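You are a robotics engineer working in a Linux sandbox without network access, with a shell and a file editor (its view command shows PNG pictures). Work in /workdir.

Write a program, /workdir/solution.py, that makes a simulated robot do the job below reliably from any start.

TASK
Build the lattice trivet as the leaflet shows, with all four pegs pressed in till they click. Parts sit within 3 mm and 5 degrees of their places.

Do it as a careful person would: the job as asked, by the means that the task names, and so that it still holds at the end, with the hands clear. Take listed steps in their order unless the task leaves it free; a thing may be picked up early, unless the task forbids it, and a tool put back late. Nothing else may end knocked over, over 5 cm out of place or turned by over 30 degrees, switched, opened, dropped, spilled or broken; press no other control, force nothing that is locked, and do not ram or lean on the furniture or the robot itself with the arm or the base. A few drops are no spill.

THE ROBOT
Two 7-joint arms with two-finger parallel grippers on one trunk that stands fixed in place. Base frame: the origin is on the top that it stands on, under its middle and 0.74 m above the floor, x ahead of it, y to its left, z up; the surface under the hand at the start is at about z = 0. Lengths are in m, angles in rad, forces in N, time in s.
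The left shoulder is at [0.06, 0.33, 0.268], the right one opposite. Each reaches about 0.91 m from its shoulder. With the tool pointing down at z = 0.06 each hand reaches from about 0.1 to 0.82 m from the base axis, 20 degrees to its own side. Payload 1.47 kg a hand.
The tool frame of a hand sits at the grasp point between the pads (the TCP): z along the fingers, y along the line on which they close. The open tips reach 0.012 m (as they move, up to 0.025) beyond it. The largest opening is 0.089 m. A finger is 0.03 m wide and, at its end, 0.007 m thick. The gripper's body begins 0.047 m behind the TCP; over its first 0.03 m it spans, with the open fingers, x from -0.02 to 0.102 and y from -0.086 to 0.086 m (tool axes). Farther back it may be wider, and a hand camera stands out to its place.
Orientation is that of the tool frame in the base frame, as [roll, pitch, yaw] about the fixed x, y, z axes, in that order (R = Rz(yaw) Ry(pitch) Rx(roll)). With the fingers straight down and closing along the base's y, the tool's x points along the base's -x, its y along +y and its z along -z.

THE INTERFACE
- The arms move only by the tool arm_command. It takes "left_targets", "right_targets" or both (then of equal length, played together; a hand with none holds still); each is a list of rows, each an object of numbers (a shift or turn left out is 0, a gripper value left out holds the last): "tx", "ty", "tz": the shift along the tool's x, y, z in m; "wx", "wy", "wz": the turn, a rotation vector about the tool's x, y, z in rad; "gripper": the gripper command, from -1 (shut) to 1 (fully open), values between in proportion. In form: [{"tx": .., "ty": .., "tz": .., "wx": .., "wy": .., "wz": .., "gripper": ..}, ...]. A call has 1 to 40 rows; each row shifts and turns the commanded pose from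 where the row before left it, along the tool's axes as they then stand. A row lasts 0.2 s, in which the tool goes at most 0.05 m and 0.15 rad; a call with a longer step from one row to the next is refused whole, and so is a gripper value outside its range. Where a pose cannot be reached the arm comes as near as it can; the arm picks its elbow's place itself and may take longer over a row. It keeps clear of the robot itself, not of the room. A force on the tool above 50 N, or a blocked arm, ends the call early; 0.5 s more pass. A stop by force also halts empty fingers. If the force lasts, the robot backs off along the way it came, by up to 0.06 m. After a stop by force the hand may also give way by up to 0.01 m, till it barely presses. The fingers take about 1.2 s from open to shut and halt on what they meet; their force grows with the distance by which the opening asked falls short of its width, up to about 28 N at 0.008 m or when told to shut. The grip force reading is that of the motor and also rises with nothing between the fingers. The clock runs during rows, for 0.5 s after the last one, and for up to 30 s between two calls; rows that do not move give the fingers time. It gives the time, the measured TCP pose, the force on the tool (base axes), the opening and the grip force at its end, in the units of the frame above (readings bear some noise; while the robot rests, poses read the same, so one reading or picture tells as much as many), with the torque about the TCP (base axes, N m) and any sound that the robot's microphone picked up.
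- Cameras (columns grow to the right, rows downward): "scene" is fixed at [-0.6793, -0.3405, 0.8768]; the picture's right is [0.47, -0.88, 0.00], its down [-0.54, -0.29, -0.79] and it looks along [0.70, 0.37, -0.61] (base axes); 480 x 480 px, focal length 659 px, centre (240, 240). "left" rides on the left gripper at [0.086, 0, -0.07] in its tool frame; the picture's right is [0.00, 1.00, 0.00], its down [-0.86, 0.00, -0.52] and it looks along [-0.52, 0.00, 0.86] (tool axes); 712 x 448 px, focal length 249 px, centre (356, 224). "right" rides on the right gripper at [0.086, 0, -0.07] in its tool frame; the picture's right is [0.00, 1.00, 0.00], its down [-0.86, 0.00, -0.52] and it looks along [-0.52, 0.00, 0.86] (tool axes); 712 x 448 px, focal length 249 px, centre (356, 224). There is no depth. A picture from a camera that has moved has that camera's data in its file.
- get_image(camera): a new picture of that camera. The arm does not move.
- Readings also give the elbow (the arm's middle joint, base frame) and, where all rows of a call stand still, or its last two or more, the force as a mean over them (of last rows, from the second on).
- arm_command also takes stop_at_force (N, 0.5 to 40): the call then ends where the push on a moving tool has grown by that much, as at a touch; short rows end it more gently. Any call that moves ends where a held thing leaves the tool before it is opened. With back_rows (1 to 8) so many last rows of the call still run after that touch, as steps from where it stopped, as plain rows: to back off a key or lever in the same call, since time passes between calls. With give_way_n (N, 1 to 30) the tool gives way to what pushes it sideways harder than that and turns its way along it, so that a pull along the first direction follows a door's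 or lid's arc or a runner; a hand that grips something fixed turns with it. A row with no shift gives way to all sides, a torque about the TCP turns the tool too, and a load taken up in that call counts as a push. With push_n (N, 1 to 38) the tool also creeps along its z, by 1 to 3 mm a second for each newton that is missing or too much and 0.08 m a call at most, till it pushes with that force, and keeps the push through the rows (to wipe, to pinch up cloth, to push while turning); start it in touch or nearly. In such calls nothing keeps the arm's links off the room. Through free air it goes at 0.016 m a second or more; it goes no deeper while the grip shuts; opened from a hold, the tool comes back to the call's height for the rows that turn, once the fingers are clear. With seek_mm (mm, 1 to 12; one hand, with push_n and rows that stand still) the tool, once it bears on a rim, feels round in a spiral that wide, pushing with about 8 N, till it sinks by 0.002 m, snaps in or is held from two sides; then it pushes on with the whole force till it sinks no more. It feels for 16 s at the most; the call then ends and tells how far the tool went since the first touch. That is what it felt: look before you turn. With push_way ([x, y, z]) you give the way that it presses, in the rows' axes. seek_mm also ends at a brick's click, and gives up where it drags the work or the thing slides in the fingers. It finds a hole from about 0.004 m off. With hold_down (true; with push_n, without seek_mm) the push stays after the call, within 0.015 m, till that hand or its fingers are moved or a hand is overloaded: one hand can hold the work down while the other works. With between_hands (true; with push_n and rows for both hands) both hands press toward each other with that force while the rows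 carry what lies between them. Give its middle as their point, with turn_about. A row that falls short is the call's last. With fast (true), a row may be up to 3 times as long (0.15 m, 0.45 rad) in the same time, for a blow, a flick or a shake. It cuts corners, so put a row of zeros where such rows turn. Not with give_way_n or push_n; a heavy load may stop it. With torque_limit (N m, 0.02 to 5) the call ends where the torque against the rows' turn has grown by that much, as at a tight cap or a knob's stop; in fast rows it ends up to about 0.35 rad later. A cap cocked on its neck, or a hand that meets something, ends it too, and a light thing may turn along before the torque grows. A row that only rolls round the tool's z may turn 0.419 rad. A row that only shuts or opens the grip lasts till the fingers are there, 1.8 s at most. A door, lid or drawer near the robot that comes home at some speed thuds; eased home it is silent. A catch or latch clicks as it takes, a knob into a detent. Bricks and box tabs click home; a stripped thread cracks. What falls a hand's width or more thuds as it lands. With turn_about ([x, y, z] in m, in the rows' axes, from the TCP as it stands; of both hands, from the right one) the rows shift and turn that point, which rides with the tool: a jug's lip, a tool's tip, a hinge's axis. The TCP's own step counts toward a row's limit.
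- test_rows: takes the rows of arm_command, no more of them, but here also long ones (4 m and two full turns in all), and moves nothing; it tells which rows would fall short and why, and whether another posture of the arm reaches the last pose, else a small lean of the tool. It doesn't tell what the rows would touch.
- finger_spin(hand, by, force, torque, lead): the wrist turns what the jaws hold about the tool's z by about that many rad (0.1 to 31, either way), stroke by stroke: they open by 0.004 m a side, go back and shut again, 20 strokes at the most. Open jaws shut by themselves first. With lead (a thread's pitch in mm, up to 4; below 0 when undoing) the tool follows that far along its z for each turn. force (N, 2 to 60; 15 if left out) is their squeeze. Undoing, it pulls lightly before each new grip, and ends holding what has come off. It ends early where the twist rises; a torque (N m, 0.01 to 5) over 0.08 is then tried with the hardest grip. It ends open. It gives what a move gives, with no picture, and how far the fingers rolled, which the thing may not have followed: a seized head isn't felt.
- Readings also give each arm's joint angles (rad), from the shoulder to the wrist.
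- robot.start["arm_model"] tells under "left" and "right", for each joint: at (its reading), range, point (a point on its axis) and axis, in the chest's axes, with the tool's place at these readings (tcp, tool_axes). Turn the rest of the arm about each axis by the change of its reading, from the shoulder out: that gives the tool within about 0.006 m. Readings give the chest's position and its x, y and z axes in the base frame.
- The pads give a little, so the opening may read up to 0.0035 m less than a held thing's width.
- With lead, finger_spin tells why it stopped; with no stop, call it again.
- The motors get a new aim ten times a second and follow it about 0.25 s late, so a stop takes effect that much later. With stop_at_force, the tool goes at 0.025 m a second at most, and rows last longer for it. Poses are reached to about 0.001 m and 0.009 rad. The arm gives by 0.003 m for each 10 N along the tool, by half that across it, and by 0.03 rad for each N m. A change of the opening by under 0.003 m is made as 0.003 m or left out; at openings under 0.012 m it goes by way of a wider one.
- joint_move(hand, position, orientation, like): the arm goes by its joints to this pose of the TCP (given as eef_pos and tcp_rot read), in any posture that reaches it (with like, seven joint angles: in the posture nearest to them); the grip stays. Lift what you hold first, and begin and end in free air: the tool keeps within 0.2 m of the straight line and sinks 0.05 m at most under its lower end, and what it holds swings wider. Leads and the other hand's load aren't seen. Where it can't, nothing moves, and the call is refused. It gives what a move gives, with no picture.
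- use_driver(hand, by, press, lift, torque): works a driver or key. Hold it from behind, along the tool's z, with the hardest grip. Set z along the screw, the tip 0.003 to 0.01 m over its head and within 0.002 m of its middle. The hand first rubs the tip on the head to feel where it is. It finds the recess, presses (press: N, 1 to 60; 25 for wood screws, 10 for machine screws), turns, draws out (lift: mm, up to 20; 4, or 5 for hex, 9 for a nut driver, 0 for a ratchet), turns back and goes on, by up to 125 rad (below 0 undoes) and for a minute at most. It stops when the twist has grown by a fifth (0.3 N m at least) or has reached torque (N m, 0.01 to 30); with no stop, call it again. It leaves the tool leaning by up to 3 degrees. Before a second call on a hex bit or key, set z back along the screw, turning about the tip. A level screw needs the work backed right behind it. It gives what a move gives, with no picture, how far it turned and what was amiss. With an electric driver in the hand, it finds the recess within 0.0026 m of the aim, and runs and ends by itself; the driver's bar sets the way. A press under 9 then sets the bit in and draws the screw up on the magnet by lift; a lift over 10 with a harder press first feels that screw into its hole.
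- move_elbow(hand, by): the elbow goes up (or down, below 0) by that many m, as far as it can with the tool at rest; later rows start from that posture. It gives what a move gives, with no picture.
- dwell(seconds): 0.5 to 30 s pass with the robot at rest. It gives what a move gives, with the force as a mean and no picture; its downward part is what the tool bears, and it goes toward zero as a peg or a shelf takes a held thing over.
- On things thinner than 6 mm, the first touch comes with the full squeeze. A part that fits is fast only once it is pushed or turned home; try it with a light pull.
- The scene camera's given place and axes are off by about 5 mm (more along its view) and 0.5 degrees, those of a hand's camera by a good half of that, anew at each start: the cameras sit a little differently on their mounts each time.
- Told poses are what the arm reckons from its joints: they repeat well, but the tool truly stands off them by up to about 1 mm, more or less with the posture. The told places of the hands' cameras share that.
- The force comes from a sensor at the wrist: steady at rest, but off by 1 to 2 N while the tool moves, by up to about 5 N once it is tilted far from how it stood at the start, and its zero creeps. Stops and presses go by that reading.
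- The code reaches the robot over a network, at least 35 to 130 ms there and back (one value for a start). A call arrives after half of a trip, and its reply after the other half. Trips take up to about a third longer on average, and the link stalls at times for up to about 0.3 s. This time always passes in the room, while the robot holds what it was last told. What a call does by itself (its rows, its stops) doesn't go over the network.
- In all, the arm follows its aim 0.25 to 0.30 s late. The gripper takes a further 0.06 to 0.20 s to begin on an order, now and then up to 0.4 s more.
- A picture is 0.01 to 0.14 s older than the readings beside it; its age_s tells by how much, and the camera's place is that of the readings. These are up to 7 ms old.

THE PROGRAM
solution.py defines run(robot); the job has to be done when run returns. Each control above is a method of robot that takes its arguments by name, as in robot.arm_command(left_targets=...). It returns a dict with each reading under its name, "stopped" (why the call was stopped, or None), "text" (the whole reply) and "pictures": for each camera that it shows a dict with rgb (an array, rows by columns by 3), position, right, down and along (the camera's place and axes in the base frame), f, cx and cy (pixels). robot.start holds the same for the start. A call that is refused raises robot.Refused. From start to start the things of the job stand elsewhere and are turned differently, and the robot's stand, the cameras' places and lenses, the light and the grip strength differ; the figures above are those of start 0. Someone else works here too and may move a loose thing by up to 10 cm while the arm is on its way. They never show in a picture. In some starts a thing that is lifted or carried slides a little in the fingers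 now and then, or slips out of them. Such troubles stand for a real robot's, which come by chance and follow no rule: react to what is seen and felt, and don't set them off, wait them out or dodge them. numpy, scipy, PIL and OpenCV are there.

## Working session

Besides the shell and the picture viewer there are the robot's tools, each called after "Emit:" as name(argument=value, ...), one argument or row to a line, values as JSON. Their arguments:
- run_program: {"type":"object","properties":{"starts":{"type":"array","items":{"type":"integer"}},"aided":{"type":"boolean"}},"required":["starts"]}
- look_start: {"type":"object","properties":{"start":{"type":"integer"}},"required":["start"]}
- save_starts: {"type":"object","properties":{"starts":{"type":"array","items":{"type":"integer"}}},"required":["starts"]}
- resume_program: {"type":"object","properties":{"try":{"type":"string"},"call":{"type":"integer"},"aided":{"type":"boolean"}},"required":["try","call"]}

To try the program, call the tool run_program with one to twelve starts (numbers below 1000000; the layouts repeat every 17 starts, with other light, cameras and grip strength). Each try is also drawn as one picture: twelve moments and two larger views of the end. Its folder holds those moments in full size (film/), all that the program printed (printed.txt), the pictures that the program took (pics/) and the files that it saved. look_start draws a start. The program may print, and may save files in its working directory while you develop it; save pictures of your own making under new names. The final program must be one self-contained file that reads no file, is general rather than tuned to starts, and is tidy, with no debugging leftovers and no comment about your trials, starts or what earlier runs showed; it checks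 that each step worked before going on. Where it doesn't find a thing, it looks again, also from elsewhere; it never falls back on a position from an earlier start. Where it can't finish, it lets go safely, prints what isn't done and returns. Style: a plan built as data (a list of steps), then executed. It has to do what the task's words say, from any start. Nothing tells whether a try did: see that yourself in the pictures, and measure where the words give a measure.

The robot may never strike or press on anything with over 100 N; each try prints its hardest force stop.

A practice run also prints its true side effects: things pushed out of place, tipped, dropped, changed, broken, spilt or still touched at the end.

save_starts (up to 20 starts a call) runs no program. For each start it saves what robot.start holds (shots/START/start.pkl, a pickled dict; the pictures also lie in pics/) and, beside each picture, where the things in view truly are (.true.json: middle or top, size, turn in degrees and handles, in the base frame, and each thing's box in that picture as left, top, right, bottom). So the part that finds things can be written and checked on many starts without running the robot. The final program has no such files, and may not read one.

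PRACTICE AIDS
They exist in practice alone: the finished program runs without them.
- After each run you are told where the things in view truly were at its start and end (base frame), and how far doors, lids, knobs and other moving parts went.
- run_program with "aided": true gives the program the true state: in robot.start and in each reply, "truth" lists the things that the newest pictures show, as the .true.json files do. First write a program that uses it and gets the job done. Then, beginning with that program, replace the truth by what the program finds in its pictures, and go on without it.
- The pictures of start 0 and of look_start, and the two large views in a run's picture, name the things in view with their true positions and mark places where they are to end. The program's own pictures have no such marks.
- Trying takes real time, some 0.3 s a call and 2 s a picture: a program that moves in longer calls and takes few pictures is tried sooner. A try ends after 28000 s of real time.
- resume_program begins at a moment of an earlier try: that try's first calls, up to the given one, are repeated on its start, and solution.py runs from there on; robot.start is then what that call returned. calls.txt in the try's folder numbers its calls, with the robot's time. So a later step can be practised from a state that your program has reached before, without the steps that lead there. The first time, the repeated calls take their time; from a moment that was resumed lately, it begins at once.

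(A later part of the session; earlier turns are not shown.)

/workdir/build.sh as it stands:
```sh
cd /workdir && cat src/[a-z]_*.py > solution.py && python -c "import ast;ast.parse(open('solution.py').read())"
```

```bash
cd /workdir && sed -n 296,692p src/f_job.py
```

```text
        share, pose = max(checks, key=first)
        note("in place", place.name, share, step_of(inv(place.pose) @ pose) * 1e3)
        return pose if share > {"keeper": 0.5, "peg": 0.38}.get(place.kind, 0.3) else None

    def check_places(self):
        """Looks closely at the parts that were put in. One that does not look as it should is to be gone over again."""
        views = self.inspect(self.frame.middle, 0.18)
        self.views += views
        self.refind_frame(views)
        for place in list(self.filled):
            pose = self.see_in_place(place, views or self.views)
            if pose is None or place.kind == "keeper" and abs(pose[1, 3] - place.pose[1, 3]) + 0.086 * abs(pose[1, 0]) > 6 * MM:
                self.done.discard(place.name)
            if pose is not None and place.kind != "peg":
                self.filled[place] = pose

    def place_of(self, part):
        """The open place in which a part sits, or nearly so, or None. A keeper may have swung round a peg."""
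        for place in PLACES:
            off = inv(self.frame.pose @ place.pose) @ part.pose
            aside, above, askew, tilt = {"keeper": (10, 3, 7, 8), "peg": (6, 18, 180, 30)}.get(part.kind, (3, 3, 3, 8))
            near = np.abs(off[:2, 3]).max() < aside * MM and np.arcsin(abs(off[1, 0])) < askew * DEG
            pinned = part.kind == "keeper" and np.abs(off[:2, 3]).max() < 60 * MM and any(
                apart(part.pose @ shift(x * MM), self.frame.pose @ peg.pose) < 5 * MM
                for peg in PEGS if peg in self.filled for x in (-HOLE, HOLE))
            if (place.kind == part.kind and place not in self.filled and part.shape.roll == 0 and (near or pinned)
                    and off[2, 2] > np.cos(tilt * DEG) and off[2, 3] < above * MM):
                return place
        return None

    def hunt(self, kind, spot):
        """Searches round a spot for a part in any pose, first from above and then from close by; gives it, or None."""
        for height, reach, least in ((0.18, 0.16, 0.4), (self.headway + 0.055, 0.025, 0.5)):
            views = self.inspect(spot, height)
            if len(views) < 2:
                return None
            search = Search(kind, views, [thing for thing in self.built() + self.loose if apart(thing.pose, shift(*spot)) < reach + 0.2])
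            near = [place for place in PLACES if place.kind == kind and place not in self.filled
                    and apart(self.frame.pose @ place.pose, shift(*spot)) < reach]
            seated = [Thing(kind, self.frame.pose @ pose) for pose in (self.see_in_place(place, views) for place in near) if pose is not None]
            merit, part = max([(search.merit(part), part) for part in search.guesses(spot[:2], reach) + seated], key=first)
            note("hunt", kind, merit, part.shape.roll, part.middle * 1e3, np.arccos(part.pose[2, 2]) / DEG, spy(part, views[0]))
            if merit < least:
                return None
            spot = part.middle
        self.views += views
        return part

    def find_missing(self, spot):
        for kind, count in self.missing().items():
            for _ in range(count * (kind != "block")):
                if not (part := self.hunt(kind, spot)):
                    break
                if place := self.place_of(part):
                    self.filled[place] = inv(self.frame.pose) @ part.pose
                else:
                    self.loose.append(part)

    def survey(self, spot):
        """Takes in the whole table anew. What is missing is sought first where the trouble was."""
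        arm = self.working
        self.views = self.overview(arm) + self.overview(self.other(arm))
        if not self.refind_frame(self.views):
            raise Trouble("the frame is not to be seen")
        self.check_places()
        self.find_missing(spot)
        self.take_stock()
        self.look_further()
        grid = [np.array([x, y]) for x in (0.15, 0.38, 0.6) for y in (-0.2, 0.03, 0.26, 0.5)]
        for other in [self.frame.middle] + sorted(grid, key=lambda other: np.linalg.norm(other - spot[:2])):
            self.find_missing(other)

    # ------------------------------------------------------------ shifting the frame

    def reach_wall(self, spots):
        """Brings a hand over the easiest of some spots (arm, pose in the frame's axes); gives the arm and its grip."""
        options = []
        for (arm, spot), angle in itertools.product(spots, (0, np.pi)):
            grip = spot @ spin(2, angle) @ DOWN
            cost = self.room.stance(arm.hand, upright(self.frame.pose @ grip), self.headway)[0]
            options += [(cost + 0.3 * (arm is not self.working), arm, grip)] * int(cost < UNSAFE)
        for _, arm, grip in sorted(options, key=first)[:8]:
            self.take_turn(arm)
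            if self.approach(arm, upright(self.frame.pose @ grip), self.headway):
                return arm, grip
        raise Trouble("no hand can reach the frame")

    def cramp(self, poses):
        """For poses of the frame: by how much its open places lie too near the robot or the leaflet for a hand."""
        spots = np.array([place.pose[:, 3] for place in PLACES if place.kind == "peg" or place not in self.filled])
        points = (spots @ poses.transpose(0, 2, 1))[..., :3].reshape(-1, 3)
        short = [ROOMY - np.linalg.norm(points[:, :2] - base, axis=1) for base in BASES.values()]
        short += [0.16 - np.linalg.norm(points[:, :2], axis=1), 0.08 - self.room.from_leaflet(points + (0, 0, 0.08))]
        return np.linalg.norm(np.max(short, axis=0).clip(min=0).reshape(len(poses), -1), axis=1)

    def roomy_way(self):
        """The poses along which the frame can slide to where the hands have more room, and the bars in that way."""
        ticks = np.arange(-14, 15) * 0.01
        moves = np.array(list(itertools.product(ticks, ticks, np.arange(-3, 4) * 8 * DEG)))
        ways = np.tile(self.frame.pose, (len(moves), 9, 1, 1))
        ways[..., :2, 3] += moves[:, None, :2] * np.linspace(0, 1, 9)[:, None]
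        ways[..., :3, :3] = turn(2, moves[:, 2:] * np.linspace(0, 1, 9)) @ self.frame.pose[:3, :3]
        costs = self.cramp(ways[:, -1]) + 0.2 * np.linalg.norm(moves * (1, 1, 0.1), axis=1)
        outlines = [apply(thing.pose, grid_in(thing.shape.bounds * (1, 1, 0), 10 * MM)) for thing in self.loose]
        best = (self.cramp(self.frame.pose[None])[0] - 20 * MM, [], [])
        for index in costs.argsort():
            if costs[index] < best[0]:
                gaps = [[np.abs(apply(back, points)[:, :2]).max(1).min() - 95 * MM for back in inv(ways[index])] for points in outlines]
                things = [thing for thing, gap in zip(self.loose, gaps) if min(gap) < min(24 * MM, gap[0] - MM)]
                cost = costs[index] + sum(0.025 if thing.kind in ROLLED else np.inf for thing in things)
                best = min(best, (cost, list(ways[index]), things), key=first)
        return best[1:]

    def make_room(self):
        """Takes the frame by a wall and slides it to where the hands can work on all of it."""
        way, bars = self.roomy_way()
        note("room", self.cramp(self.frame.pose[None]), way and step_of(inv(way[0]) @ way[-1]) * 1e3, len(bars))
        if not way:
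            return
        for bar in bars:
            self.set_aside(bar, [self.frame.at(pose) for pose in way])
        wall, spots = 18 * MM, []
        for angle, along in itertools.product((0, 90, 180, 270), range(-48, 49, 16)):
            spot = spin(2, angle * DEG) @ shift(along * MM, HOLE * MM, 7 * MM + tip_reach(wall))
            if self.finger_room(self.frame, way[0] @ spot @ DOWN, wall + JAW_ROOM) > MM and (angle % 180 == 0 or not self.filled):
                spots += [(arm, spot) for arm in self.arms.values()
                          if all(self.room.stance(arm.hand, way[-1] @ spot @ spin(2, a) @ DOWN)[0] < UNSAFE for a in (0, np.pi))]
        arm, grip = self.reach_wall(spots)
        arm.grip(wall + JAW_ROOM)
        self.see_frame(arm.look())
        path = [upright(pose @ inv(way[0]) @ self.frame.pose @ grip) for pose in way]
        arm.move(at_height(path[0], arm.aim[2, 3]))
        self.close_on(arm, path[0], TOP - 7 * MM, wall)
        blocked = not arm.can(*path) or arm.feel(*path, force=10, step=5 * MM, swing=DEG)
        self.frame = Thing("frame", arm.pose @ inv(path[0]) @ self.frame.pose)
        self.room.open_up(self.frame.pose, 0.2)
        self.let_go(arm)
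        arm.move(at_height(arm.aim, 0.12))
        self.see_frame(arm.look())
        if blocked:
            raise Trouble("the frame does not slide")

    # ------------------------------------------------------------ fetching

    def finger_room(self, part, tool, gap):
        """The least room between the fingertips at that opening and the things round a part."""
        tips = finger_boxes(gap)[[0, 1, 4, 5]]
        points = apply(tool, np.vstack([grid_in(tip.clip((-1, -1, 0), 1), 5 * MM) for tip in tips]))
        return min([points[:, 2].min() + MM] + [thing.distance(points).min() for thing in self.built() + self.loose if thing is not part])

    def doubt(self, arm, tool):
        """The drawback of working once more at a pose where this step has met trouble."""
        return sum(1.5 for hand, pose in self.tried if hand == arm.hand and apart(pose, tool) < 12 * MM and np.allclose(pose, tool, atol=0.2))

    def takes(self, source):
        """Ways to pick a loose part up and put it on a free spot."""
        for arm, (grip, drawback) in itertools.product(self.arms.values(), grips(source)):
            for cost, start in self.ways_round(arm, source.kind, source.pose, grip):
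                room = self.finger_room(source, start @ grip, source.shape.size[1] + JAW_ROOM)
                effort = cost + drawback + 0.5 * (arm is not self.working) + 200 * max(0, 3 * MM - room)
                if room > -2 * MM:
                    yield Carry(effort + self.doubt(arm, start @ grip), arm, grip, source, start, [])

    def carries(self, kind, sources, seat):
        """Ways to bring one of some loose parts of a kind to its seat, or to where it can be taken better."""
        puts = {}
        for arm, (grip, drawback) in itertools.product(self.arms.values(), grips(Thing(kind, np.eye(4)))):
            if is_true_grip(Thing(kind, inv(grip))) and (ways := self.ways_round(arm, kind, seat, grip)):
                puts[arm.hand, grip.tobytes()] = (ways[0][0] + self.doubt(arm, ways[0][1] @ grip), drawback, [goal for _, goal in ways])
        for carry in itertools.chain(*map(self.takes, sources)):
            effort = carry.effort + 15 * apart(carry.start, self.frame.pose) * (kind != "peg")
            if put := puts.get((carry.arm.hand, carry.grip.tobytes())):
                yield replace(carry, effort=effort + put[0], goals=put[2])
            if puts and kind != "peg":
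                yield replace(carry, effort=effort + RELAY + min(cost + drawback for cost, drawback, _ in puts.values()))

    def sweeps(self, part):
        """Ways to push a part into the open with the shut fingertips, as the effort and the tool's first and last pose."""
        outline, core = (apply(part.pose, points) for points in (np.vstack(part.shape.hulls()), part.shape.balls(np.eye(4))[:, :3]))
        others = [thing for thing in self.built() + self.loose if thing is not part]
        height = part.top - 7 * MM if part.pose[2, 2] < -0.7 else max(0, outline[:, 2].min()) + 3 * MM

        def room(points):
            return np.min([thing.distance(points) for thing in others], axis=0)

        for bearing in yaw_of(part.pose) + np.arange(0, 360, 15 if part.kind == "peg" else 90) * DEG:
            way = turn(2, bearing)[:, 0]
            behind_part = part.middle + way * ((outline - part.middle) @ way).min()
            for far, (angle, half) in itertools.product((0.04, 0.07, 0.1), ((0, 21 * MM), (np.pi / 2, 13 * MM))):
                start = tool_pose(*(behind_part - half * way)[:2], height + tip_reach(0), bearing + angle)
                moves = np.linspace(0, far, 11)[:, None] * way
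                finger_room = min(self.finger_room(part, shift(*move) @ start, 0) for move in moves[::2])
                if (min(room(outline + move).min() for move in moves) > min(room(outline).min() - MM, 3 * MM)
                        and finger_room > -MM and self.room.on_table(outline + moves[-1])):
                    effort = 100 * max(0, 0.045 - room(core + moves[-1]).max()) + 300 * max(0, 4 * MM - finger_room)
                    yield effort + 5 * far + 0.6 * (angle == 0), start, shift(*moves[-1]) @ start

    def sweep(self, part):
        """Pushes a part out of a place where the fingers cannot take it. It then has to be looked for."""
        options = []
        for effort, *ends in sorted(self.sweeps(part), key=first)[:12]:
            for arm, angle in itertools.product(self.arms.values(), (0, np.pi)):
                path = [end @ spin(2, angle) for end in ends]
                cost = max(self.room.stance(arm.hand, end, self.headway)[0] for end in path) + self.doubt(arm, path[0])
                options += [(effort + cost, arm, path)] * int(cost < UNSAFE)
        for effort, arm, (start, end) in sorted(options, key=first)[:12]:
            self.take_turn(arm)
            if self.approach(arm, start, self.headway) and arm.can(start, end):
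                self.tried.append((arm.hand, start))
                self.loose.remove(part)
                arm.grip(0)
                arm.move(shift(z=self.headway - 8 * MM - apply(start, np.array([0, 0, tip_reach(0)]))[2]) @ start)
                arm.settle()
                met = arm.feel(start, end, force=5, step=4 * MM)
                note("sweep", effort, met, start[:3, 3] * 1e3, end[:3, 3] * 1e3, arm.pose[:3, 3] * 1e3, arm.force)
                raise Trouble("the part had to be pushed free")

    def reach_part(self, carries, sources):
        """Brings a hand over one of some parts by the easiest carry that it can make; gives that carry."""
        carries = sorted(carries, key=lambda carry: carry.effort)
        note("plan", [(round(c.effort, 1), c.arm.hand[0], round(c.grip[0, 3] * 1e3), round(np.arcsin(c.grip[0, 2]) / DEG), not c.goals) for c in carries[:4]])
        for carry in carries[:40]:
            arm, tool = carry.arm, carry.start @ carry.grip
            self.take_turn(arm)
            if ((not carry.goals or any(arm.reaches(goal @ carry.grip) for goal in carry.goals))
                    and self.approach(arm, tool, self.headway)):
                self.tried.append((arm.hand, tool))
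                return carry
            note("cannot", carry.arm.hand)
        for part in sources:
            if part.astray or part.kind != "peg" and not any(self.takes(part)):
                self.sweep(part)
        raise Trouble("no hand can carry the part")

    def close_on(self, arm, tool, depth, width):
        """Brings the open fingers in by that depth along a part's sides, and shuts them on it."""
        arm.move(tool @ shift(z=-depth - 5 * MM))
        arm.settle()
        free = arm.force
        if arm.feel(tool, force=4.0, step=4 * MM):
            note("met", step_of(inv(tool) @ arm.pose) * 1e3, free, arm.force, arm.text[:300])
            raise Trouble("the fingers met something beside the part")
        arm.grip(0)
        note("grip", arm.gap * 1e3, step_of(inv(tool) @ arm.pose) * 1e3)
        if abs(arm.gap - width) > 3 * MM:
            raise Trouble("the fingers did not close on the part")

    def pick(self, carry):
        """Takes the part and lifts it."""
        arm, source, lift = carry.arm, carry.source, self.headway
        self.loose = [thing for thing in self.loose if thing is not source]
        width = source.shape.size[1]
        arm.grip(width + JAW_ROOM)
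        share, part = locate_part(source.alike(carry.start), arm.look(), self.built())
        note("see", part.kind, share, step_of(inv(carry.start) @ part.pose) * 1e3, part.pose[2, 3] * 1e3)
        if share < (0.45 if source.astray else 0.6):
            raise Trouble("the part is not where it was")
        tool = (part.pose if source.astray else upright(part.pose)) @ carry.grip
        arm.move(at_height(tool, arm.aim[2, 3]))
        self.close_on(arm, tool, GRIP_DEPTH[part.kind], width)
        held = inv(arm.pose) @ part.pose
        arm.held = part.at(shift(y=-held[1, 3]) @ held)
        arm.move(shift(z=lift) @ arm.aim, step=0.015)
        self.see_held(arm, arm.look())

    def see_held(self, arm, view):
        """Measures how the part lies in the fingers, in which it may have slid."""
        if not arm.holding:
            raise Trouble("the part has slipped out")
        before, others = arm.load(), self.built()
        part = fit(before, [view], FINE, IN_HAND, others)
        slides = [shift(x * MM, 0, z * MM) @ shift(z=0.02) @ spin(1, pitch * DEG) @ shift(z=-0.02)
                  for x in range(-14, 15) for z in range(-8, 7, 2) for pitch in range(-14, 15)]
        slid = scan(before, view, arm.pose @ np.array(slides) @ arm.held.pose, others)
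        slid = fit(slid, [view], FINE, IN_HAND * (2, 1, 3, 1, 3, 1), others)
        if support(slid, view, others)[0] > max(support(part, view, others)[0] + 0.2, 0.88 if part.shape.black else 0.72):
            note("SLID", support(part, view, others))
            part = slid
        note("held", support(part, view, others), step_of(inv(before.pose) @ part.pose) * 1e3, arm.gap * 1e3, spy(part, view))
        arm.held = part.at(inv(arm.pose) @ part.pose)

    def let_go(self, arm):
        arm.grip(arm.gap + 8 * MM)
        arm.held = None

    # ------------------------------------------------------------ setting aside

    def free_spots(self, arm, taken):
        """Poses in which the held part could lie on the table, the best for taking it up again first."""
        rest = arm.held.at(PEG_LYING if arm.held.kind == "peg" else np.eye(4))
        outline = apply(rest.pose, grid_in(rest.shape.bounds * (1, 1, 0), 20 * MM))
        spots = []
        for x, y, yaw in itertools.product(np.arange(0.14, 0.6, 0.03), np.arange(-0.26, 0.55, 0.03),
                                           range(0, 360 if rest.kind == "peg" else 180, 30)):
            spot = flat(x, y, 0, yaw * DEG)
            room = min(box_distance(thing.shape.bounds[None], apply(inv(thing.pose) @ spot, outline)).min()
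                       for thing in [self.frame, *self.loose, *taken])
            if room > 25 * MM and self.room.on_table(apply(spot, outline)):
                spots.append((max(abs(apart(spot, shift(*base)) - 0.42) for base in BASES.values()) - min(room, 0.05), spot @ rest.pose))
        options = []
        for drawback, spot in sorted(spots, key=first)[:30]:
            for hand, grip in ((arm, inv(arm.held.pose)), (self.other(arm), grips(rest)[0][0])):
                drawback += min([cost for cost, _ in self.ways_round(hand, rest.kind, spot, grip)], default=UNSAFE)
            options.append((drawback, spot))
        return [spot for _, spot in sorted(options, key=first)]

    def put_away(self, arm, taken=()):
        """Puts the held part on a free spot of the table, or a peg that can be stood up back into its block."""
        into_block = arm.held.kind == "peg" and arm.held.pose[2, 2] < -0.5
        for spot in (self.free_holes() if into_block else self.free_spots(arm, taken))[:8]:
            spot = self.visit(arm, arm.held.kind, spot, inv(arm.held.pose))
            if spot is not None:
                view = arm.look()
                self.see_held(arm, view)
                if into_block:
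                    spot = self.see_block(view, arm.load()) @ spot
                tool = spot @ inv(arm.held.pose)
                arm.move(at_height(tool, arm.aim[2, 3]), shift(z=20 * MM) @ tool, step=0.015)
                arm.settle()
                arm.feel(shift(z=-2 * MM) @ tool, force=2.0)
                note("put away", step_of(inv(spot) @ arm.load().pose) * 1e3, arm.force)
                if into_block and arm.load().pose[2, 3] > spot[2, 3] + 11 * MM:
                    arm.push(8, seek=True)
                    note("sought", step_of(inv(spot) @ arm.load().pose) * 1e3, arm.force, arm.text[-200:])
                    if arm.load().pose[2, 3] > spot[2, 3] + 11 * MM:
                        raise Trouble("the peg does not go into its block")
                self.loose.append(arm.held.at(spot))
                self.let_go(arm)
                return arm.rise(self.headway)
        raise Trouble("there is no free spot for the part")

    def see_block(self, view, load):
        """Measures the block anew; gives the move by which it and its pegs turned out to be off."""
        block = next(thing for thing in self.loose if thing.kind == "block")
        pegs = [peg for peg in self.loose if peg.kind == "peg" and not peg.astray]
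        share, seen = locate(block, view, [load, *pegs, *self.built()])
        move = upright(seen.pose) @ inv(upright(block.pose))
        note("block", share, step_of(inv(block.pose) @ seen.pose) * 1e3)
        if share < 0.5:
            raise Trouble("the block is not where it was")
        for thing in [block, *pegs]:
            thing.pose = move @ thing.pose
        return move

    def meetings(self, giver):
        """Ways to pass the held bar on a quarter turn nearer to upright: the giver's pose, the turn and the taker's grip."""
        taker, held, options = self.other(giver), giver.held, []
        holds_at = apply(inv(held.pose), np.array([0, 0, tip_reach(giver.gap)]))[0]
        for quarters in [quarters for quarters in (1, -1) if held.rolled(quarters).shape.roll != 2]:
            turned = held.rolled(quarters)
            ends = [way @ grip for grip, _ in grips(turned)[:5] for way in same_poses(held.kind, np.eye(4))]
            ends = sorted([grip for grip in ends if abs(grip[0, 3] - holds_at) > 56 * MM], key=lambda grip: abs(grip[0, 3]))[:2]
            for x, y, yaw in itertools.product((0.28, 0.36, 0.44), np.arange(-0.2, 0.21, 0.05), range(0, 360, 20)):
                bar = flat(x, y, self.headway + 30 * MM, yaw * DEG) @ spin(0, quarters * np.pi / 4)
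                meeting = bar @ inv(held.pose)
                crossed = (meeting @ turned.pose)[1, 2] * BASES[taker.hand][1] < 0.1
                if crossed or self.room.from_leaflet(apply(bar, held.shape.points)).min() < 0.03:
                    continue
                cost, posture = self.room.stance(giver.hand, meeting)
                for grip in ends if cost < UNSAFE else ():
                    start = meeting @ turned.pose @ grip @ shift(z=-STAND_OFF)
                    effort = cost + self.room.stance(taker.hand, start, other=giver.balls(posture))[0]
                    options.append((effort + 5 * max(0, 0.2 - apart(bar, self.frame.pose)), meeting, quarters, grip))
        note("meet", [round(float(o[0]), 1) for o in sorted(options, key=first)[:8]])
        return [option[1:] for option in sorted(options, key=first)[:8]]

    def hand_over(self, giver):
        """Passes the held bar to the other hand, which takes it by its other two long faces."""
        taker = self.other(giver)
        for meeting, quarters, grip in self.meetings(giver):
            tool = meeting @ giver.held.rolled(quarters).pose @ grip
            if self.travel(giver, meeting) and self.travel(taker, tool @ shift(z=-STAND_OFF)) and taker.can(tool):
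                break
            self.park(taker)
        else:
            raise Trouble("the hands cannot meet")
        try:
            self.see_held(giver, giver.look())
            bar = giver.load().rolled(quarters)
            taker.grip(bar.shape.size[1] + 2 * JAW_ROOM)
            taker.look()
            self.close_on(taker, bar.pose @ grip, 15 * MM, bar.shape.size[1])
            taker.held, giver.held, self.working = bar.at(inv(taker.pose) @ bar.pose), None, taker
        finally:
            idle = self.other(self.working)
            idle.grip(36 * MM)
            idle.move(idle.aim @ shift(z=-0.07), step=0.015)
            self.park(idle)
        self.see_held(taker, taker.look())

    def relay(self, taken=()):
        """Turns the held part upright and puts it where it can be taken up well."""
        while self.working.held.shape.roll:
            self.hand_over(self.working)
        self.put_away(self.working, taken)

    def set_aside(self, part, taken=()):
```

```bash
cd /workdir && cat dev/lg.sh dev/res.sh; sh dev/lg.sh 039_start45 'STEP|TROUBLE|hole|entered|pushed|press|in place|square' 'xxxx' 200 | tail -70
```

```text
#!/bin/sh
# usage: lg.sh RUNGLOB [pattern]
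d=$(ls -d /workdir/runs/$1 /workdir/runs/$1* 2>/dev/null | head -1)
grep -E "${2:-.}" $d/log.txt | grep -vE "${3:-jump|plan}" | cut -c1-${4:-170}
#!/bin/sh
# usage: res.sh RUN "step name" [chaos] -> builds solution.py resuming at that step, prints the call number
cd /workdir; d=$(ls -d /workdir/runs/$1 /workdir/runs/$1* 2>/dev/null | head -1); sh build.sh
python - "$d" "$2" "${3:-None}" "${4:-}" <<'PY'
import sys,pickle
d,n,c,stop=sys.argv[1:]; s=open('solution.py').read().replace("CHAOS = None",f"CHAOS = {c}").replace("STOP = None",f"STOP = {stop!r}")
if n!='-':
    s=s.replace("RESUME = None",f"RESUME = ({d+'/states.pkl'!r}, {n!r})"); print(d.split('/')[-1], pickle.load(open(d+'/states.pkl','rb'))[n]['call'])
open('solution.py','w').write(s)
PY
[66|517] entered [ 0.  -0.4  0.2] [-0.18  0.27  6.78  0.53  3.13 -0.53]
[66|523] press 6 -0.2099 [ 0.1 -0.2  1.1]
[67|527] in place lay keeper 2 0.8233 [ 0.42  0.26 -0.07 -0.01 -0.11  0.14]
[67|527] STEP start peg 1
[71|552] hole 0.7917 [12.85  0.26 20.05  0.   -0.01 -0.  ]
[71|555] entered [-0.3 -0.1  0.1] [13.07  0.44 14.1   2.8  -1.08 -0.87]
[71|557] pushed 8 False [-0.7 -1.8  4.1] [ 0.53  0.57  8.15  3.8   2.92 -2.87] 
[71|558] pushed 11 False [-0.8 -2.1  9.4] [-0.05  0.58  5.65  2.8   4.92 -2.88] 
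[71|563] STEP start peg 2
[75|587] hole 0.84 [12.76 -0.35 20.02  0.   -0.01 -0.  ]
[75|590] entered [-0.3  0.   0.7] [12.78 -0.24 19.65  2.84  1.69  0.88]
[77|600] hole 0.84 [13.12 -0.25 20.04  0.   -0.01  0.  ]
[77|603] entered [-0.1 -0.1  0.6] [12.95 -0.36 19.51 -0.9  -1.06 -1.66]
[82|648] hole 0.5 [-0.98 -0.02 20.   -0.   -0.   -0.  ]
[82|648] TROUBLE the keeper's hole is not to be seen
[82|648] STEP recover0
[93|692] in place lay dark slat 1 0.8168 [-0.18 -0.06  0.01 -0.29  0.04  3.26]
[93|692] in place lay dark slat 2 0.7854 [-0.09  0.08  0.03 -0.    0.02 -3.4 ]
[93|692] in place lay dark slat 3 0.8353 [-0.09  0.03  0.03 -0.22 -0.02 -1.28]
[93|692] in place lay dark slat 4 0.7154 [-0.11 -0.17  0.03 -0.05  0.01  3.16]
[93|692] in place lay pale slat 1 0.8067 [-0.03  0.1  -0.03  0.18  0.09  2.25]
[93|692] in place lay pale slat 2 0.8659 [-0.68 -0.06  0.    0.02 -0.05 -0.64]
[93|692] in place lay pale slat 3 0.7761 [-0.53  0.07 -0.02  0.17 -0.03  1.6 ]
[93|692] in place lay pale slat 4 0.8914 [0.65 0.1  0.01 0.05 0.04 2.02]
[93|692] in place lay keeper 1 0.6493 [ 5.28  0.01  0.01 -0.04  0.13 -9.98]
[93|692] in place lay keeper 2 0.7592 [ 0.35  0.11 -0.02 -0.   -0.04 -3.24]
[93|692] in place press in peg 1 1 [-1.08 -2.    4.   -0.   -0.   -0.  ]
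[93|692] STEP clear up1
[93|692] STEP start peg 2
[97|720] hole 0.5652 [12.72 -0.58 20.02 -0.   -0.   -0.  ]
[97|720] TROUBLE the keeper's hole is not to be seen
[97|720] STEP recover1
[108|764] in place lay dark slat 1 0.791 [-0.15 -0.03  0.01 -0.22  0.03  2.95]
[108|764] in place lay dark slat 2 0.7985 [-0.14  0.09  0.03  0.05  0.03 -3.57]
[108|764] in place lay dark slat 3 0.823 [-0.09  0.04  0.02 -0.2  -0.01 -1.35]
[108|764] in place lay dark slat 4 0.6541 [-0.06 -0.17  0.03 -0.08 -0.01  3.1 ]
[108|764] in place lay pale slat 1 0.7741 [-0.18  0.1  -0.03  0.19  0.09  2.42]
[108|764] in place lay pale slat 2 0.9185 [-0.67 -0.07  0.   -0.   -0.04  0.08]
[108|764] in place lay pale slat 3 0.7922 [-0.51  0.07 -0.02  0.18 -0.02  1.22]
[108|764] in place lay pale slat 4 0.8626 [0.6  0.09 0.01 0.01 0.04 1.57]
[108|764] in place lay keeper 1 0.6461 [  5.09  -0.04  -0.01  -0.06   0.08 -10.4 ]
[108|764] in place lay keeper 2 0.7547 [ 0.38  0.11 -0.02 -0.   -0.04 -3.57]
[108|764] in place press in peg 1 1 [ 0.51 -0.02  7.49 -0.    0.02  0.  ]
[108|764] STEP clear up2
[108|764] STEP start peg 2
[112|794] hole 0.4375 [-7.1   1.4  19.98  0.   -0.    0.  ]
[112|794] TROUBLE the keeper's hole is not to be seen
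[112|794] STEP recover2
[123|838] in place lay dark slat 1 0.6855 [-0.04 -0.07  0.03 -0.16 -0.01  1.65]
[123|838] in place lay dark slat 2 0.8252 [-0.09  0.09  0.03 -0.05  0.03 -3.42]
[123|838] in place lay dark slat 3 0.7832 [-0.    0.13  0.02 -0.08 -0.02 -4.16]
[123|838] in place lay dark slat 4 0.8115 [0.   0.05 0.01 0.13 0.   0.99]
[123|838] in place lay pale slat 1 0.8287 [-0.33  0.18 -0.02  0.11  0.02  1.74]
[123|838] in place lay pale slat 2 0.8285 [ 0.22  0.03 -0.01 -0.14  0.03 -0.36]
[123|838] in place lay pale slat 3 0.8065 [-0.71 -0.03 -0.   -0.02  0.04  1.28]
[123|838] in place lay pale slat 4 0.7021 [-0.38  0.18 -0.02 -0.27  0.01  1.64]
[123|838] in place lay keeper 1 0.4907 [ 3.79 -0.12 -0.01  0.    0.1  -5.33]
[123|838] in place lay keeper 2 0.7405 [ 0.29 -0.18 -0.07 -0.05 -0.18 -3.98]
[123|838] in place press in peg 1 0.9333 [ 2.45 -0.1  11.98 -0.01  0.03  0.  ]
[123|838] STEP clear up3
[123|838] STEP lay keeper 1
[123|845] press 6 -0.7701 [-1.4  1.7  6. ]
[124|849] in place lay keeper 1 0.6215 [  0.44  -0.31  -0.     0.    -0.01 -10.27]
[124|849] STEP start peg 2
[128|875] hole 0.68 [13.11 -0.28 20.01 -0.   -0.01  0.  ]
[128|878] entered [0.8 0.5 0.6] [12.01  0.42 19.58 -1.05  3.55  1.09]
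[130|890] hole 0.6957 [13.58 -0.1  20.02 -0.   -0.   -0.  ]
[130|893] entered [0.4 0.3 1.3] [13.26  0.15 19.4   0.79 -0.37 -1.95]
[135|930] hole 0.375 [ 5.44 -5.76 20.02 -0.    0.   -0.  ]
[135|930] TROUBLE the keeper's hole is not to be seen
```

View /workdir/runs/039_start45/film.png

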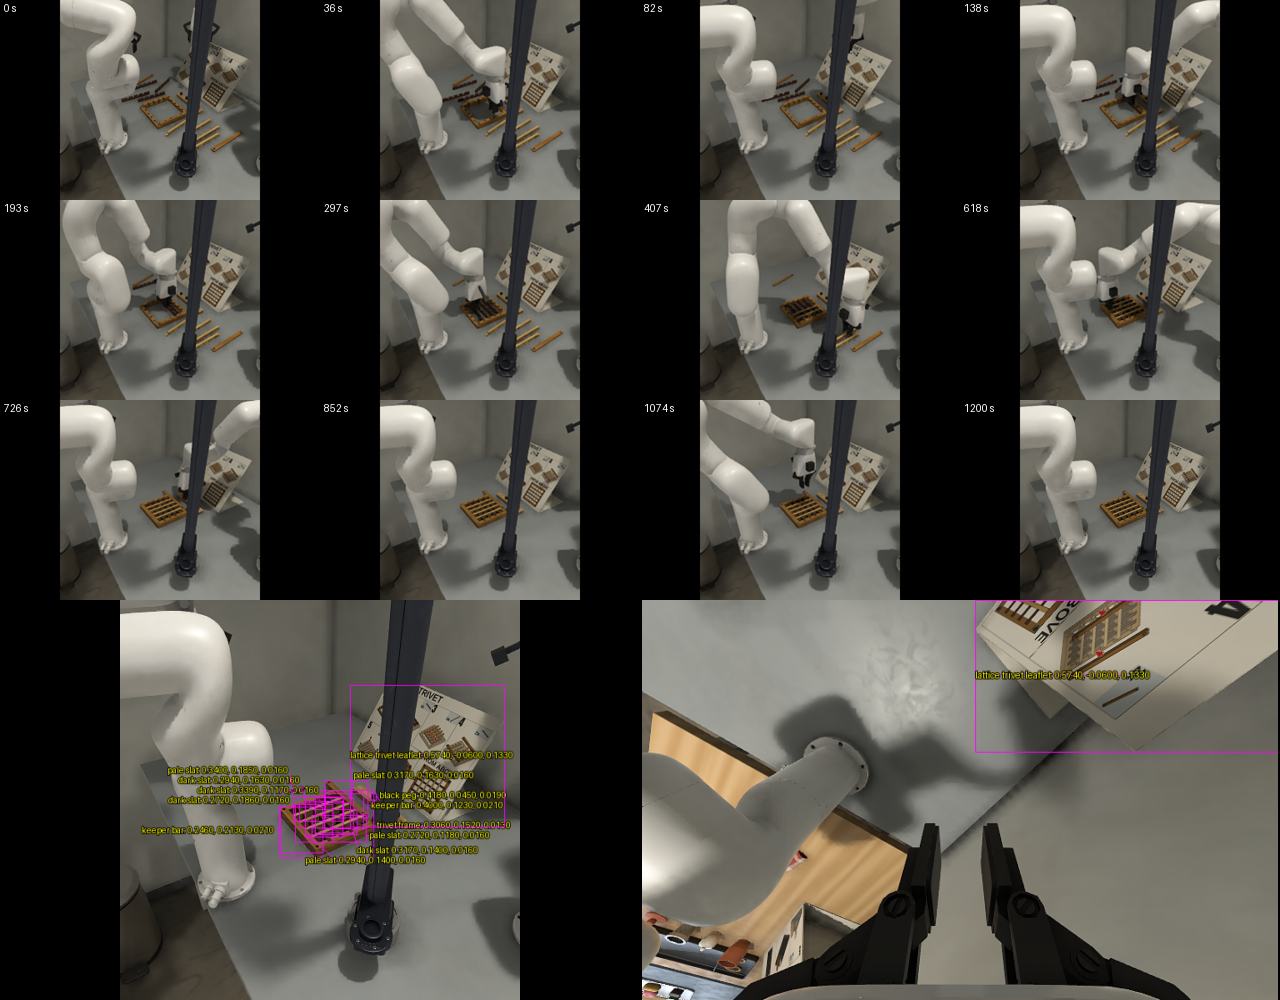

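```bash
cd /workdir && sh dev/lg.sh 039_start45 '.' 'jump|plan' 220 | awk '/STEP lay keeper 1/{p=1} p{print; n++} n>52{exit}'; cat src/z_dev.py | head -70
```

```text
[54|415] STEP lay keeper 1
[55|424] see keeper 0.944 [-4.49  0.32  0.83  0.02 -1.89 -1.2 ] -0.05341
[55|429] grip 17 [-0.13  0.06 -0.5  -0.59  0.   -0.62]
[56|432] held (0.89, 190) [ 0.42  0.05  0.08  0.17 -2.12 -7.87] 17 T[-1.  0.  0.] tilt 0
[57|440] held (0.92, 190) [ 0.01 -0.    0.37  0.05  4.45  0.83] 17 T[-1. -0. -0.] tilt 0
[57|440] frame 0.8614 [ 0.66 -0.51 -0.25  1.71 -2.39  0.78]
[58|443] held (0.89, 190) [0.05 0.03 0.3  0.18 3.89 0.09] 17 T[-0.  1. -0.] tilt 0
[58|443] frame 0.8388 [ 0.03 -0.07  0.3   0.4  -0.15 -0.22]
[58|446] entered [1.1 1.2 0. ] [ 0.04 -0.5   6.98 -1.72  3.59 -1.15]
[58|452] press 6 -0.5171 [0.8 1.  0.8]
[59|456] frame 0.8111 [ 0.26 -0.07 -0.17 -1.01  0.05 -1.58]
[59|456] in place lay keeper 1 0.807 [ 0.11 -0.36 -0.09 -0.   -0.22 -1.63]
[59|456] STEP lay keeper 2
[60|464] see keeper 0.984 [ 4.05 -0.04 -0.13  0.23 -1.83 -1.1 ] -0.08266
[60|469] grip 17 [ 0.36 -0.37  0.07  0.6   2.   -2.92]
[61|472] held (0.93, 189) [-0.14  0.04 -0.03  0.06 -1.12 -4.54] 17 T[-0. -0. -0.] tilt 0
[62|480] held (0.89, 190) [ 0.01  0.04 -0.06  0.2  -0.39 -0.51] 17 T[-1. -0.  0.] tilt 1
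[62|483] put away [ 0.35 -0.26 -0.08 -2.94  0.04 -0.77] [0.6 0.9 0.5]
[63|497] see keeper 0.936 [ 0.86  0.45 -0.05  0.18 -1.83 11.75] -0.045
[63|502] grip 17 [ 0.2  -0.48  0.21  3.6  -1.99  3.15]
[64|505] held (0.9, 197) [ 0.    0.14 -0.08 -0.22 -2.24 -0.78] 17 T[-0. -1.  0.] tilt 0
[65|511] held (0.85, 198) [ 0.01  0.01  0.23 -0.07  2.44 -1.56] 17 T[-0. -0. -0.] tilt 1
[65|511] frame 0.8084 [-0.35 -0.47 -0.09  2.56 -1.06 11.9 ]
[66|514] held (0.82, 197) [ 0.05  0.01  0.09 -0.01  1.5  -0.38] 17 T[ 0. -1. -0.] tilt 0
[66|514] frame 0.776 [0.15 0.24 0.08 1.79 0.62 0.04]
[66|517] entered [ 0.  -0.4  0.2] [-0.18  0.27  6.78  0.53  3.13 -0.53]
[66|523] press 6 -0.2099 [ 0.1 -0.2  1.1]
[67|527] frame 0.7969 [-0.03 -0.2  -0.07 -0.17 -0.12 -0.81]
[67|527] in place lay keeper 2 0.8233 [ 0.42  0.26 -0.07 -0.01 -0.11  0.14]
[67|527] STEP start peg 1
[68|534] see peg 0.9792 [-1.41 -0.08  0.   -0.    0.    0.  ] 3.654
[68|539] grip 14.9 [ 0.17 -0.16  0.03 -3.6  -1.99 -2.9 ]
[69|542] held (0.92, 53) [-0.05 -0.03  0.14 -0.69  1.96  0.01] 14.9 T[-0. -1.  0.] tilt 0
[70|548] held (1.0, 53) [-0.1  -0.    0.1  -0.66  1.63  0.01] 14.9 T[-0. -0.  0.] tilt 1
[70|548] frame 0.7744 [-0.8   0.09  0.02 -3.09 -1.22  1.84]
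[71|551] held (1.0, 54) [-0.04 -0.    0.06 -0.54  0.88  0.  ] 14.9 T[-1. -1.  0.] tilt 1
[71|551] frame 0.7488 [ 0.12  0.17  0.17 -0.12  0.96  0.03]
[71|552] hole 0.7917 [12.85  0.26 20.05  0.   -0.01 -0.  ]
[71|555] entered [-0.3 -0.1  0.1] [13.07  0.44 14.1   2.8  -1.08 -0.87]
[71|557] pushed 8 False [-0.7 -1.8  4.1] [ 0.53  0.57  8.15  3.8   2.92 -2.87] 
[71|558] pushed 11 False [-0.8 -2.1  9.4] [-0.05  0.58  5.65  2.8   4.92 -2.88] 
[71|563] STEP start peg 2
[72|570] see peg 1 [-0.7  -0.01  0.   -0.01 -0.    0.  ] 3.724
[72|575] grip 14.9 [ 0.44 -0.43 -0.2  -1.59 -4.   -0.9 ]
[73|578] held (1.0, 52) [-0.26  0.39  0.09  0.86  1.21 -0.01] 14.9 T[-0. -1.  0.] tilt 1
[74|583] held (1.0, 52) [-0.11 -0.01  0.09  1.03  0.94 -0.01] 14.9 T[ 0. -1. -0.] tilt 1
[74|583] frame 0.7527 [ 0.92 -0.4  -0.49  1.67  1.68  4.64]
[75|586] held (1.0, 52) [-0.05  0.01  0.07  0.67  0.9  -0.  ] 14.9 T[ 0. -1. -0.] tilt 1
[75|586] frame 0.744 [ 0.26 -0.59  0.19 -3.07  0.5   0.55]
[75|587] hole 0.84 [12.76 -0.35 20.02  0.   -0.01 -0.  ]
[75|590] entered [-0.3  0.   0.7] [12.78 -0.24 19.65  2.84  1.69  0.88]
[76|596] held (1.0, 52) [-0.06 -0.02  0.06  0.79  0.66 -0.  ] 14.9 T[-0. -1.  0.] tilt 0
[76|596] frame 0.7411 [-0.02 -0.24 -0.07 -1.25 -1.84  1.87]


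# ---- development only
import pickle, time, traceback, resource
np.set_printoptions(precision=2, suppress=True, linewidth=200, legacy='1.25')
_LOG, _VIEWS, _FITS = [], [], {}
def note(*a):
    open('log.txt', 'a').write(f"[{len(_VIEWS)}|{_CALLS[0]}] " + " ".join(f"{x:.4g}" if isinstance(x, float) else str(tuple(round(v, 2) for v in x)) if isinstance(x, tuple) else str(x) for x in a) + "\n")
_CALLS = [0]
class _Spy:
    def __init__(s, r): s._r = r; s.truth = None
    def __getattr__(s, k):
        f = getattr(s._r, k)
        if k in ('start', 'Refused'): return f
        def g(**kw):
            _CALLS[0] += 1
            r = f(**kw)
            if k == 'get_image': s.pic = r['pictures'][kw['camera']]; s.truth = r.get('truth')
            elif k != 'test_rows':
                x = {a: b for a, b in r.items() if not a.startswith(('left', 'right', 'chest', 'stop')) and a not in ('time', 'stopped', 'text', 'pictures', 'truth')}
                if x or (r.get('stopped') and 'stop_at_force' not in kw): note('   !', k, (r.get('stopped') or '')[:110], x or '')
            elif 'every row is in reach' not in r['text'] and 'another posture' not in r['text']: note('   test', r['text'][-170:])
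            return r
        return g
_NAMES = dict(dark='dark slat', pale='pale slat', keeper='keeper bar', peg='black peg', frame='trivet frame')
def spy(part, view):
    truth = _VIEWS[view.n]['truth']
    if not truth: return ''
    c = apply(part.pose, part.shape.bounds.mean(0))
    ts = [t for t in truth if t.get('name') == _NAMES[part.kind]]
    if not ts: return 'T?'
    t = min(ts, key=lambda t: np.linalg.norm(np.array(t['centre']) - c))
    return f"T{np.round(part.pose[:3, :3].T @ (np.array(t['centre']) - c) * 1e3, 0)} tilt {t.get('tilt')}"
_look, _fit, _run = Arm.look, fit, run
def _l(s):
    v = _look(s); v.n = len(_VIEWS)
    pic = dict(s.robot.pic); pic['rgb'] = cv2.imencode('.png', pic['rgb'])[1]
    pickle.dump(dict(pic=pic, truth=s.robot.truth, tool=s.pose, gap=s.gap, hand=s.hand, mount=s.mount), open('views2.pkl', 'ab'))
    _VIEWS.append(dict(truth=s.robot.truth)); return v
Arm.look = _l
def fit(thing, views, *a, **k):
    t = _fit(thing, views, *a, **k)
    for v in views: _FITS.setdefault(v.n, {})[t.kind] = (thing.pose, t.pose)
    return t
RESUME = None
_STATES = {}
def _dump(job):
    T = lambda t: t and (t.kind, t.pose, t.shape.roll)
    return dict(arms={h: (a.aim, a.mount, T(a.held)) for h, a in job.arms.items()}, bounds=job.room.bounds, leaflet=T(job.room.leaflet), frame=T(job.frame),
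                working=job.working and job.working.hand, loose=[T(t) for t in job.loose], filled={p.name: q for p, q in job.filled.items()}, done=set(job.done), clicked={p.name for p in job.clicked}, call=_CALLS[0])
def dev_start(job):
    if RESUME:
        d = pickle.load(open(RESUME[0], 'rb'))[RESUME[1]]; T = lambda t: t and Thing(t[0], t[1], ROLLED[t[0]][t[2]] if t[2:] and t[2] else None); _CALLS[0] += d['call']
        for h, a in job.arms.items(): a.aim, a.mount, a.held = d['arms'][h][0], d['arms'][h][1], T(d['arms'][h][2])
        job.room.bounds, job.room.leaflet, job.frame, job.working = d['bounds'], T(d['leaflet']), T(d['frame']), job.arms[d['working']]
        job.loose, job.filled, job.done = [T(t) for t in d['loose']], {p: d['filled'][p.name] for p in PLACES if p.name in d['filled']}, d['done']
        job.clicked = {p for p in PLACES if p.name in d.get('clicked', ())}
        if RESUME[1].startswith('recover'): job.recover()
STOP = None
_lay = Job.lay
def _lay2(job, place):
    if getattr(job, 'lay_off', 0): job.lay_off = False; return
    _lay(job, place)
PLAN[:] = [(n, _lay2 if a is _lay else a, x) for n, a, x in PLAN]
def _save():
    pickle.dump(_FITS, open('fits.pkl', 'wb')); pickle.dump(_STATES, open('states.pkl', 'wb'))
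def dev_step(job, name):
    if name == STOP: raise SystemError('stop')
    if CHAOS == 'swing' and name == 'lay keeper 1' and name not in _STATES:
        for k, a in zip(KEEPERS, (-4.5, 6)):
```

```bash
cd /workdir && sh dev/lg.sh 039_start48 '.' 'jump|plan|in place lay (dark|pale)|held|frame' 200 | awk '/STEP lay keeper 1/{p=1} p{print; n++} n>110{exit}'
```

```text
[59|472] STEP lay keeper 1
[60|481] see keeper 0.9921 [ 0.72  3.64  0.09 -0.21 -0.14 -0.87] -0.2608
[60|486] grip 17.2 [ 0.32 -0.15 -0.21 -0.59 -1.   -3.72]
[63|502] entered [ 0.1  0.4 -0.3] [-0.05  0.25  6.84 -0.75 -1.67 -2.8 ]
[63|508] press 6 -0.255 [ 0.1  0.4 -0.1]
[64|512] in place lay keeper 1 0.8001 [-0.01 -0.27 -0.11  0.   -0.18 -0.86]
[64|512] STEP lay keeper 2
[64|517] refused it found no way there; nothing moved
[64|517] cannot left
[65|525] see keeper 0.9854 [ 2.84  0.88 -0.01  0.06  1.65  4.23] -0.1326
[65|530] grip 17.2 [ 0.04  0.33  0.32  1.6   2.   -3.02]
[66|537] SLID (0.47, 137)
[67|544] TROUBLE the part has turned in the fingers
[67|544] STEP recover0
[68|547] refind 0.7974 [ 0.06 -0.26 -0.02 -4.87 -1.42  0.37]
[69|555] put away [-0.8   0.13 -0.08  2.28 -3.58  4.1 ] [ 0.1  0.3 -0.4]
[75|579] refind 0.8362 [-1.48  0.7  -0.2  -0.83 -1.11 -3.59]
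[78|588] refind 0.8501 [ 0.65 -0.84  0.66 -6.39 -3.85 -1.54]
[78|588] in place lay keeper 1 0.7504 [ 0.11 -0.57 -0.06 -0.03  0.04  0.71]
[78|588] found True {} []
[78|588] STEP clear up1
[78|588] STEP lay keeper 2
[79|596] see keeper 0.94 [-0.15  0.27 -0.01 -0.    0.4   4.77] -0.2135
[79|601] grip 17.2 [-0.22  0.15  0.04  3.59 -0.01 -3.19]
[82|616] entered [ 0.9 -0.8 -0.2] [ 0.73  0.12  7.06  1.31  2.43 -2.35]
[82|622] press 6 0.3202 [-0.1  0.   0.8]
[83|626] in place lay keeper 2 0.7254 [ 0.45 -0.24  0.01  0.01  0.04 -1.07]
[83|626] STEP start peg 1
[84|633] see peg 0.9804 [ 0.93 -0.15  0.   -0.   -0.    0.  ] 4.207
[84|638] grip 14.7 [ 0.55  0.11 -0.22 -1.59 -2.    4.01]
[87|650] hole 1 [ 0.17 -0.62 20.    0.   -0.02  0.  ]
[87|653] entered [-0.8 -2.1  2. ] [ 0.61 -0.52 14.83  3.47 -3.8  -0.46]
[87|655] pushed 8 False [-0.7 -1.8  7.3] [ 0.16 -0.52 13.62  0.31  3.21 -0.47] 
[87|656] pushed 11 False [-0.8  1.2  9.3] [  0.22  -0.68  12.76  33.43 -10.9    1.88] 
[87|657] pushed 14 False [-1.5 -1.5 12.4] [  0.36  -0.58   6.57  35.42 -12.9    1.94] 
[87|661] STEP start peg 2
[88|668] see peg 0.9796 [ 1.06 -0.39  0.    0.    0.   -0.  ] 4.23
[88|673] grip 14.7 [ 0.21 -0.13 -0.29 -1.59  0.   -2.99]
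[91|687] hole 1 [-0.23 -0.38 20.   -0.   -0.01  0.  ]
[91|690] entered [ 0.1 -0.7  1.3] [-0.35 -0.73 14.65  0.2  -3.23  0.79]
[91|691] pushed 8 False [-1.  -2.4  7.9] [-0.62 -0.62 12.84 -1.82 -1.24  2.79] 
[91|692] pushed 11 False [ 0.6 -0.1  5.2] [-0.57 -0.56  7.14  1.18  2.78  0.82] 
[91|696] STEP start peg 3
[92|704] see peg 1 [ 0.98  0.14  0.    0.01  0.   -0.  ] 4.182
[92|709] grip 14.7 [ 0.18 -0.3  -0.14 -1.59 -2.    1.01]
[95|721] hole 0.5312 [-5.82  0.39 19.96  0.    0.02 -0.  ]
[95|721] TROUBLE the keeper's hole is not to be seen
[95|721] STEP recover1
[96|724] refind 0.8193 [-0.23 -0.14 -0.06  1.8  -1.02 -0.68]
[97|729] block 0.9486 [-0.72 -0.02  0.9  -0.06 -0.33  4.85]
[97|732] put away [-0.33  0.68 11.17  3.21  3.33  2.15] [0.3 0.2 0.3]
[97|733]    ! arm_command  {'the right tool went since the first touch': [0.0008, -0.0005, -0.0004]}
[97|733] sought [-0.79  1.33 -1.13  5.2  11.34  4.13] [2.7 0.2 8.2]  z of: [3.665, -3.491]
the right tool went since the first touch: [0.0008, -0.0005, -0.0004]
chest position: [0.0001, 0.0, 0.268]
chest axes: [[1.0, 0.0, 0.0001], [0.0, 1.0, 0.0], [-0.0001, 0.0, 1.0]]
[103|759] refind 0.812 [-1.52  0.63  0.17 -2.2  -1.93 -0.83]
[106|768] refind 0.7781 [ 1.15 -0.5   0.35  2.37 -3.63  2.01]
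[106|768] in place lay keeper 1 0.6393 [-0.32  0.36  0.01  0.04 -0.   -0.98]
[106|768] in place lay keeper 2 0.3374 [ 2.98 -0.28 -0.02  0.01 -0.01 -0.78]
[106|768] in place press in peg 1 0.9175 [ 0.14 -0.43  6.98 -0.02  0.01  0.  ]
[106|768] in place press in peg 2 0.9062 [-0.95 -0.21  8.    0.01 -0.   -0.  ]
[106|768] found True {} []
[106|768] STEP clear up2
[106|768] STEP lay keeper 2
[106|775] press 6 -9.622 [0.4 0.6 0.3]
[106|775] TROUBLE the part does not sit in its place
[106|775] STEP recover2
[112|799] refind 0.8216 [-1.31  0.58 -0.38 -1.46  1.57 -1.05]
[115|808] refind 0.8496 [ 0.99 -0.83  0.95 -7.58 -7.36 -1.68]
[115|808] in place lay keeper 1 0.6042 [ 1.67 -0.26 -0.01 -0.    0.04 -1.28]
[115|808] in place press in peg 1 1 [ 0.99 -0.93  8.    0.   -0.   -0.  ]
[115|808] in place press in peg 2 0.9183 [-2.11  0.11  9.49 -0.01 -0.    0.  ]
[118|817] in place lay keeper 2 0.4021 [ 0.28 -0.67 -0.01 -0.03  0.1  -1.13]
[118|817]    stray [0.79 0.86 0.98] -0.1452 0 [402.11  60.59   5.03] 0.1357 44.82
[118|817]    stray [0.79 0.86 0.98] -0.1317 0 [402.12  60.6    5.03] 0.1108 44.82
[118|817]    stray [0.79 0.86 0.98] -0.1253 0 [402.11  60.6    5.03] 0.09755 -135.2
[118|817]    stray [0.79 0.86 0.98] -0.1472 0 [402.11  60.6    5.03] 0.175 -135.2
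[118|817]    stray [0.79 0.86 0.98] -0.1421 0 [402.12  60.59   5.03] 0.1334 44.82
[118|817]    stray [0.79 0.86 0.98] -0.1289 0 [402.11  60.6    5.04] 0.1044 44.82
[118|817]    stray [0.79 0.86 0.98] -0.1191 0 [402.12  60.6    5.03] 0.09207 -135.2
[118|817]    stray [0.79 0.86 0.98] -0.1352 0 [402.11  60.6    5.02] 0.09609 44.82
[118|817]    stray [0.79 0.86 0.98] -0.1398 0 [402.12  60.6    5.03] 0.1175 44.82
[118|817]    stray [0.37 0.48 0.75] 5.19 0 [401.05  61.07  12.46] 16.57 -135.3
[118|817] hunt keeper 0.9084 0 [402.11  60.6    5.03] 0.175 
[121|826]    stray [0.93 0.93 0.99] 0.7965 0 [402.    60.35   6.18] 0.7066 44.77
[121|826]    stray [0.69 0.76 0.85] 1.169 0 [398.77  57.15   6.3 ] 0.5068 -135.2
[121|826]    stray [0.93 0.93 0.99] 0.7931 0 [402.    60.35   6.18] 0.7301 44.77
[121|826]    stray [0.93 0.93 0.99] 0.8036 0 [402.    60.35   6.18] 0.6944 -135.2
[121|826]    stray [0.93 0.93 0.99] 0.7992 0 [402.02  60.37   6.18] 0.7155 -135.2
[121|826]    stray [0.65 0.72 0.78] 1.184 0 [393.89  52.3    6.3 ] 0.5213 44.77
[121|826]    stray [0.36 0.37 0.46] 10.41 0 [401.94  60.75  16.31] 4.868 44.81
[121|826]    stray [0.93 0.93 0.99] 0.785 0 [402.02  60.36   6.17] 0.7681 44.77
[121|826]    stray [0.68 0.75 0.84] 1.089 0 [398.42  56.79   6.28] 0.6688 -135.2
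[121|826]    stray [0.94 0.95 0.99] -1.457 0 [403.03  60.64   5.1 ] 0.9917 -135.6
[121|826] hunt keeper 0.9687 0 [403.03  60.64   5.1 ] 0.9917 
[121|826] found True {} []
[121|826] STEP clear up3
[121|826] STEP lay keeper 2
[122|833] see keeper 0.968 [ 0.92 -0.71 -0.32 -0.    0.93 -0.3 ] -0.09895
[122|837] met [ 0.37  0.2  -3.85  2.58 -4.01 -3.87] [ 0.4 -0.2  0.3] [ 0.4 -0.6  0.8] time: 1042.9
left_eef_pos: [0.2503, 0.5201, 0.3604]
left_tcp_rot: [-3.141, 0.0, -0.44]
left_wrist_force: [0.2, 0.6, -0.2]
left_wrist_torque: [-0.09, 0.03, -0.03]
left_finger_gap: 0.0221
left_gripper_force: 0.0
left_joint angles: [-0.75, -0.7, -0.023, 2.26, -0.014, 1.581, -1.206]
left_elbow: [-0.0489
[122|837] TROUBLE the fingers met something beside the part
[122|837] STEP recover3
```

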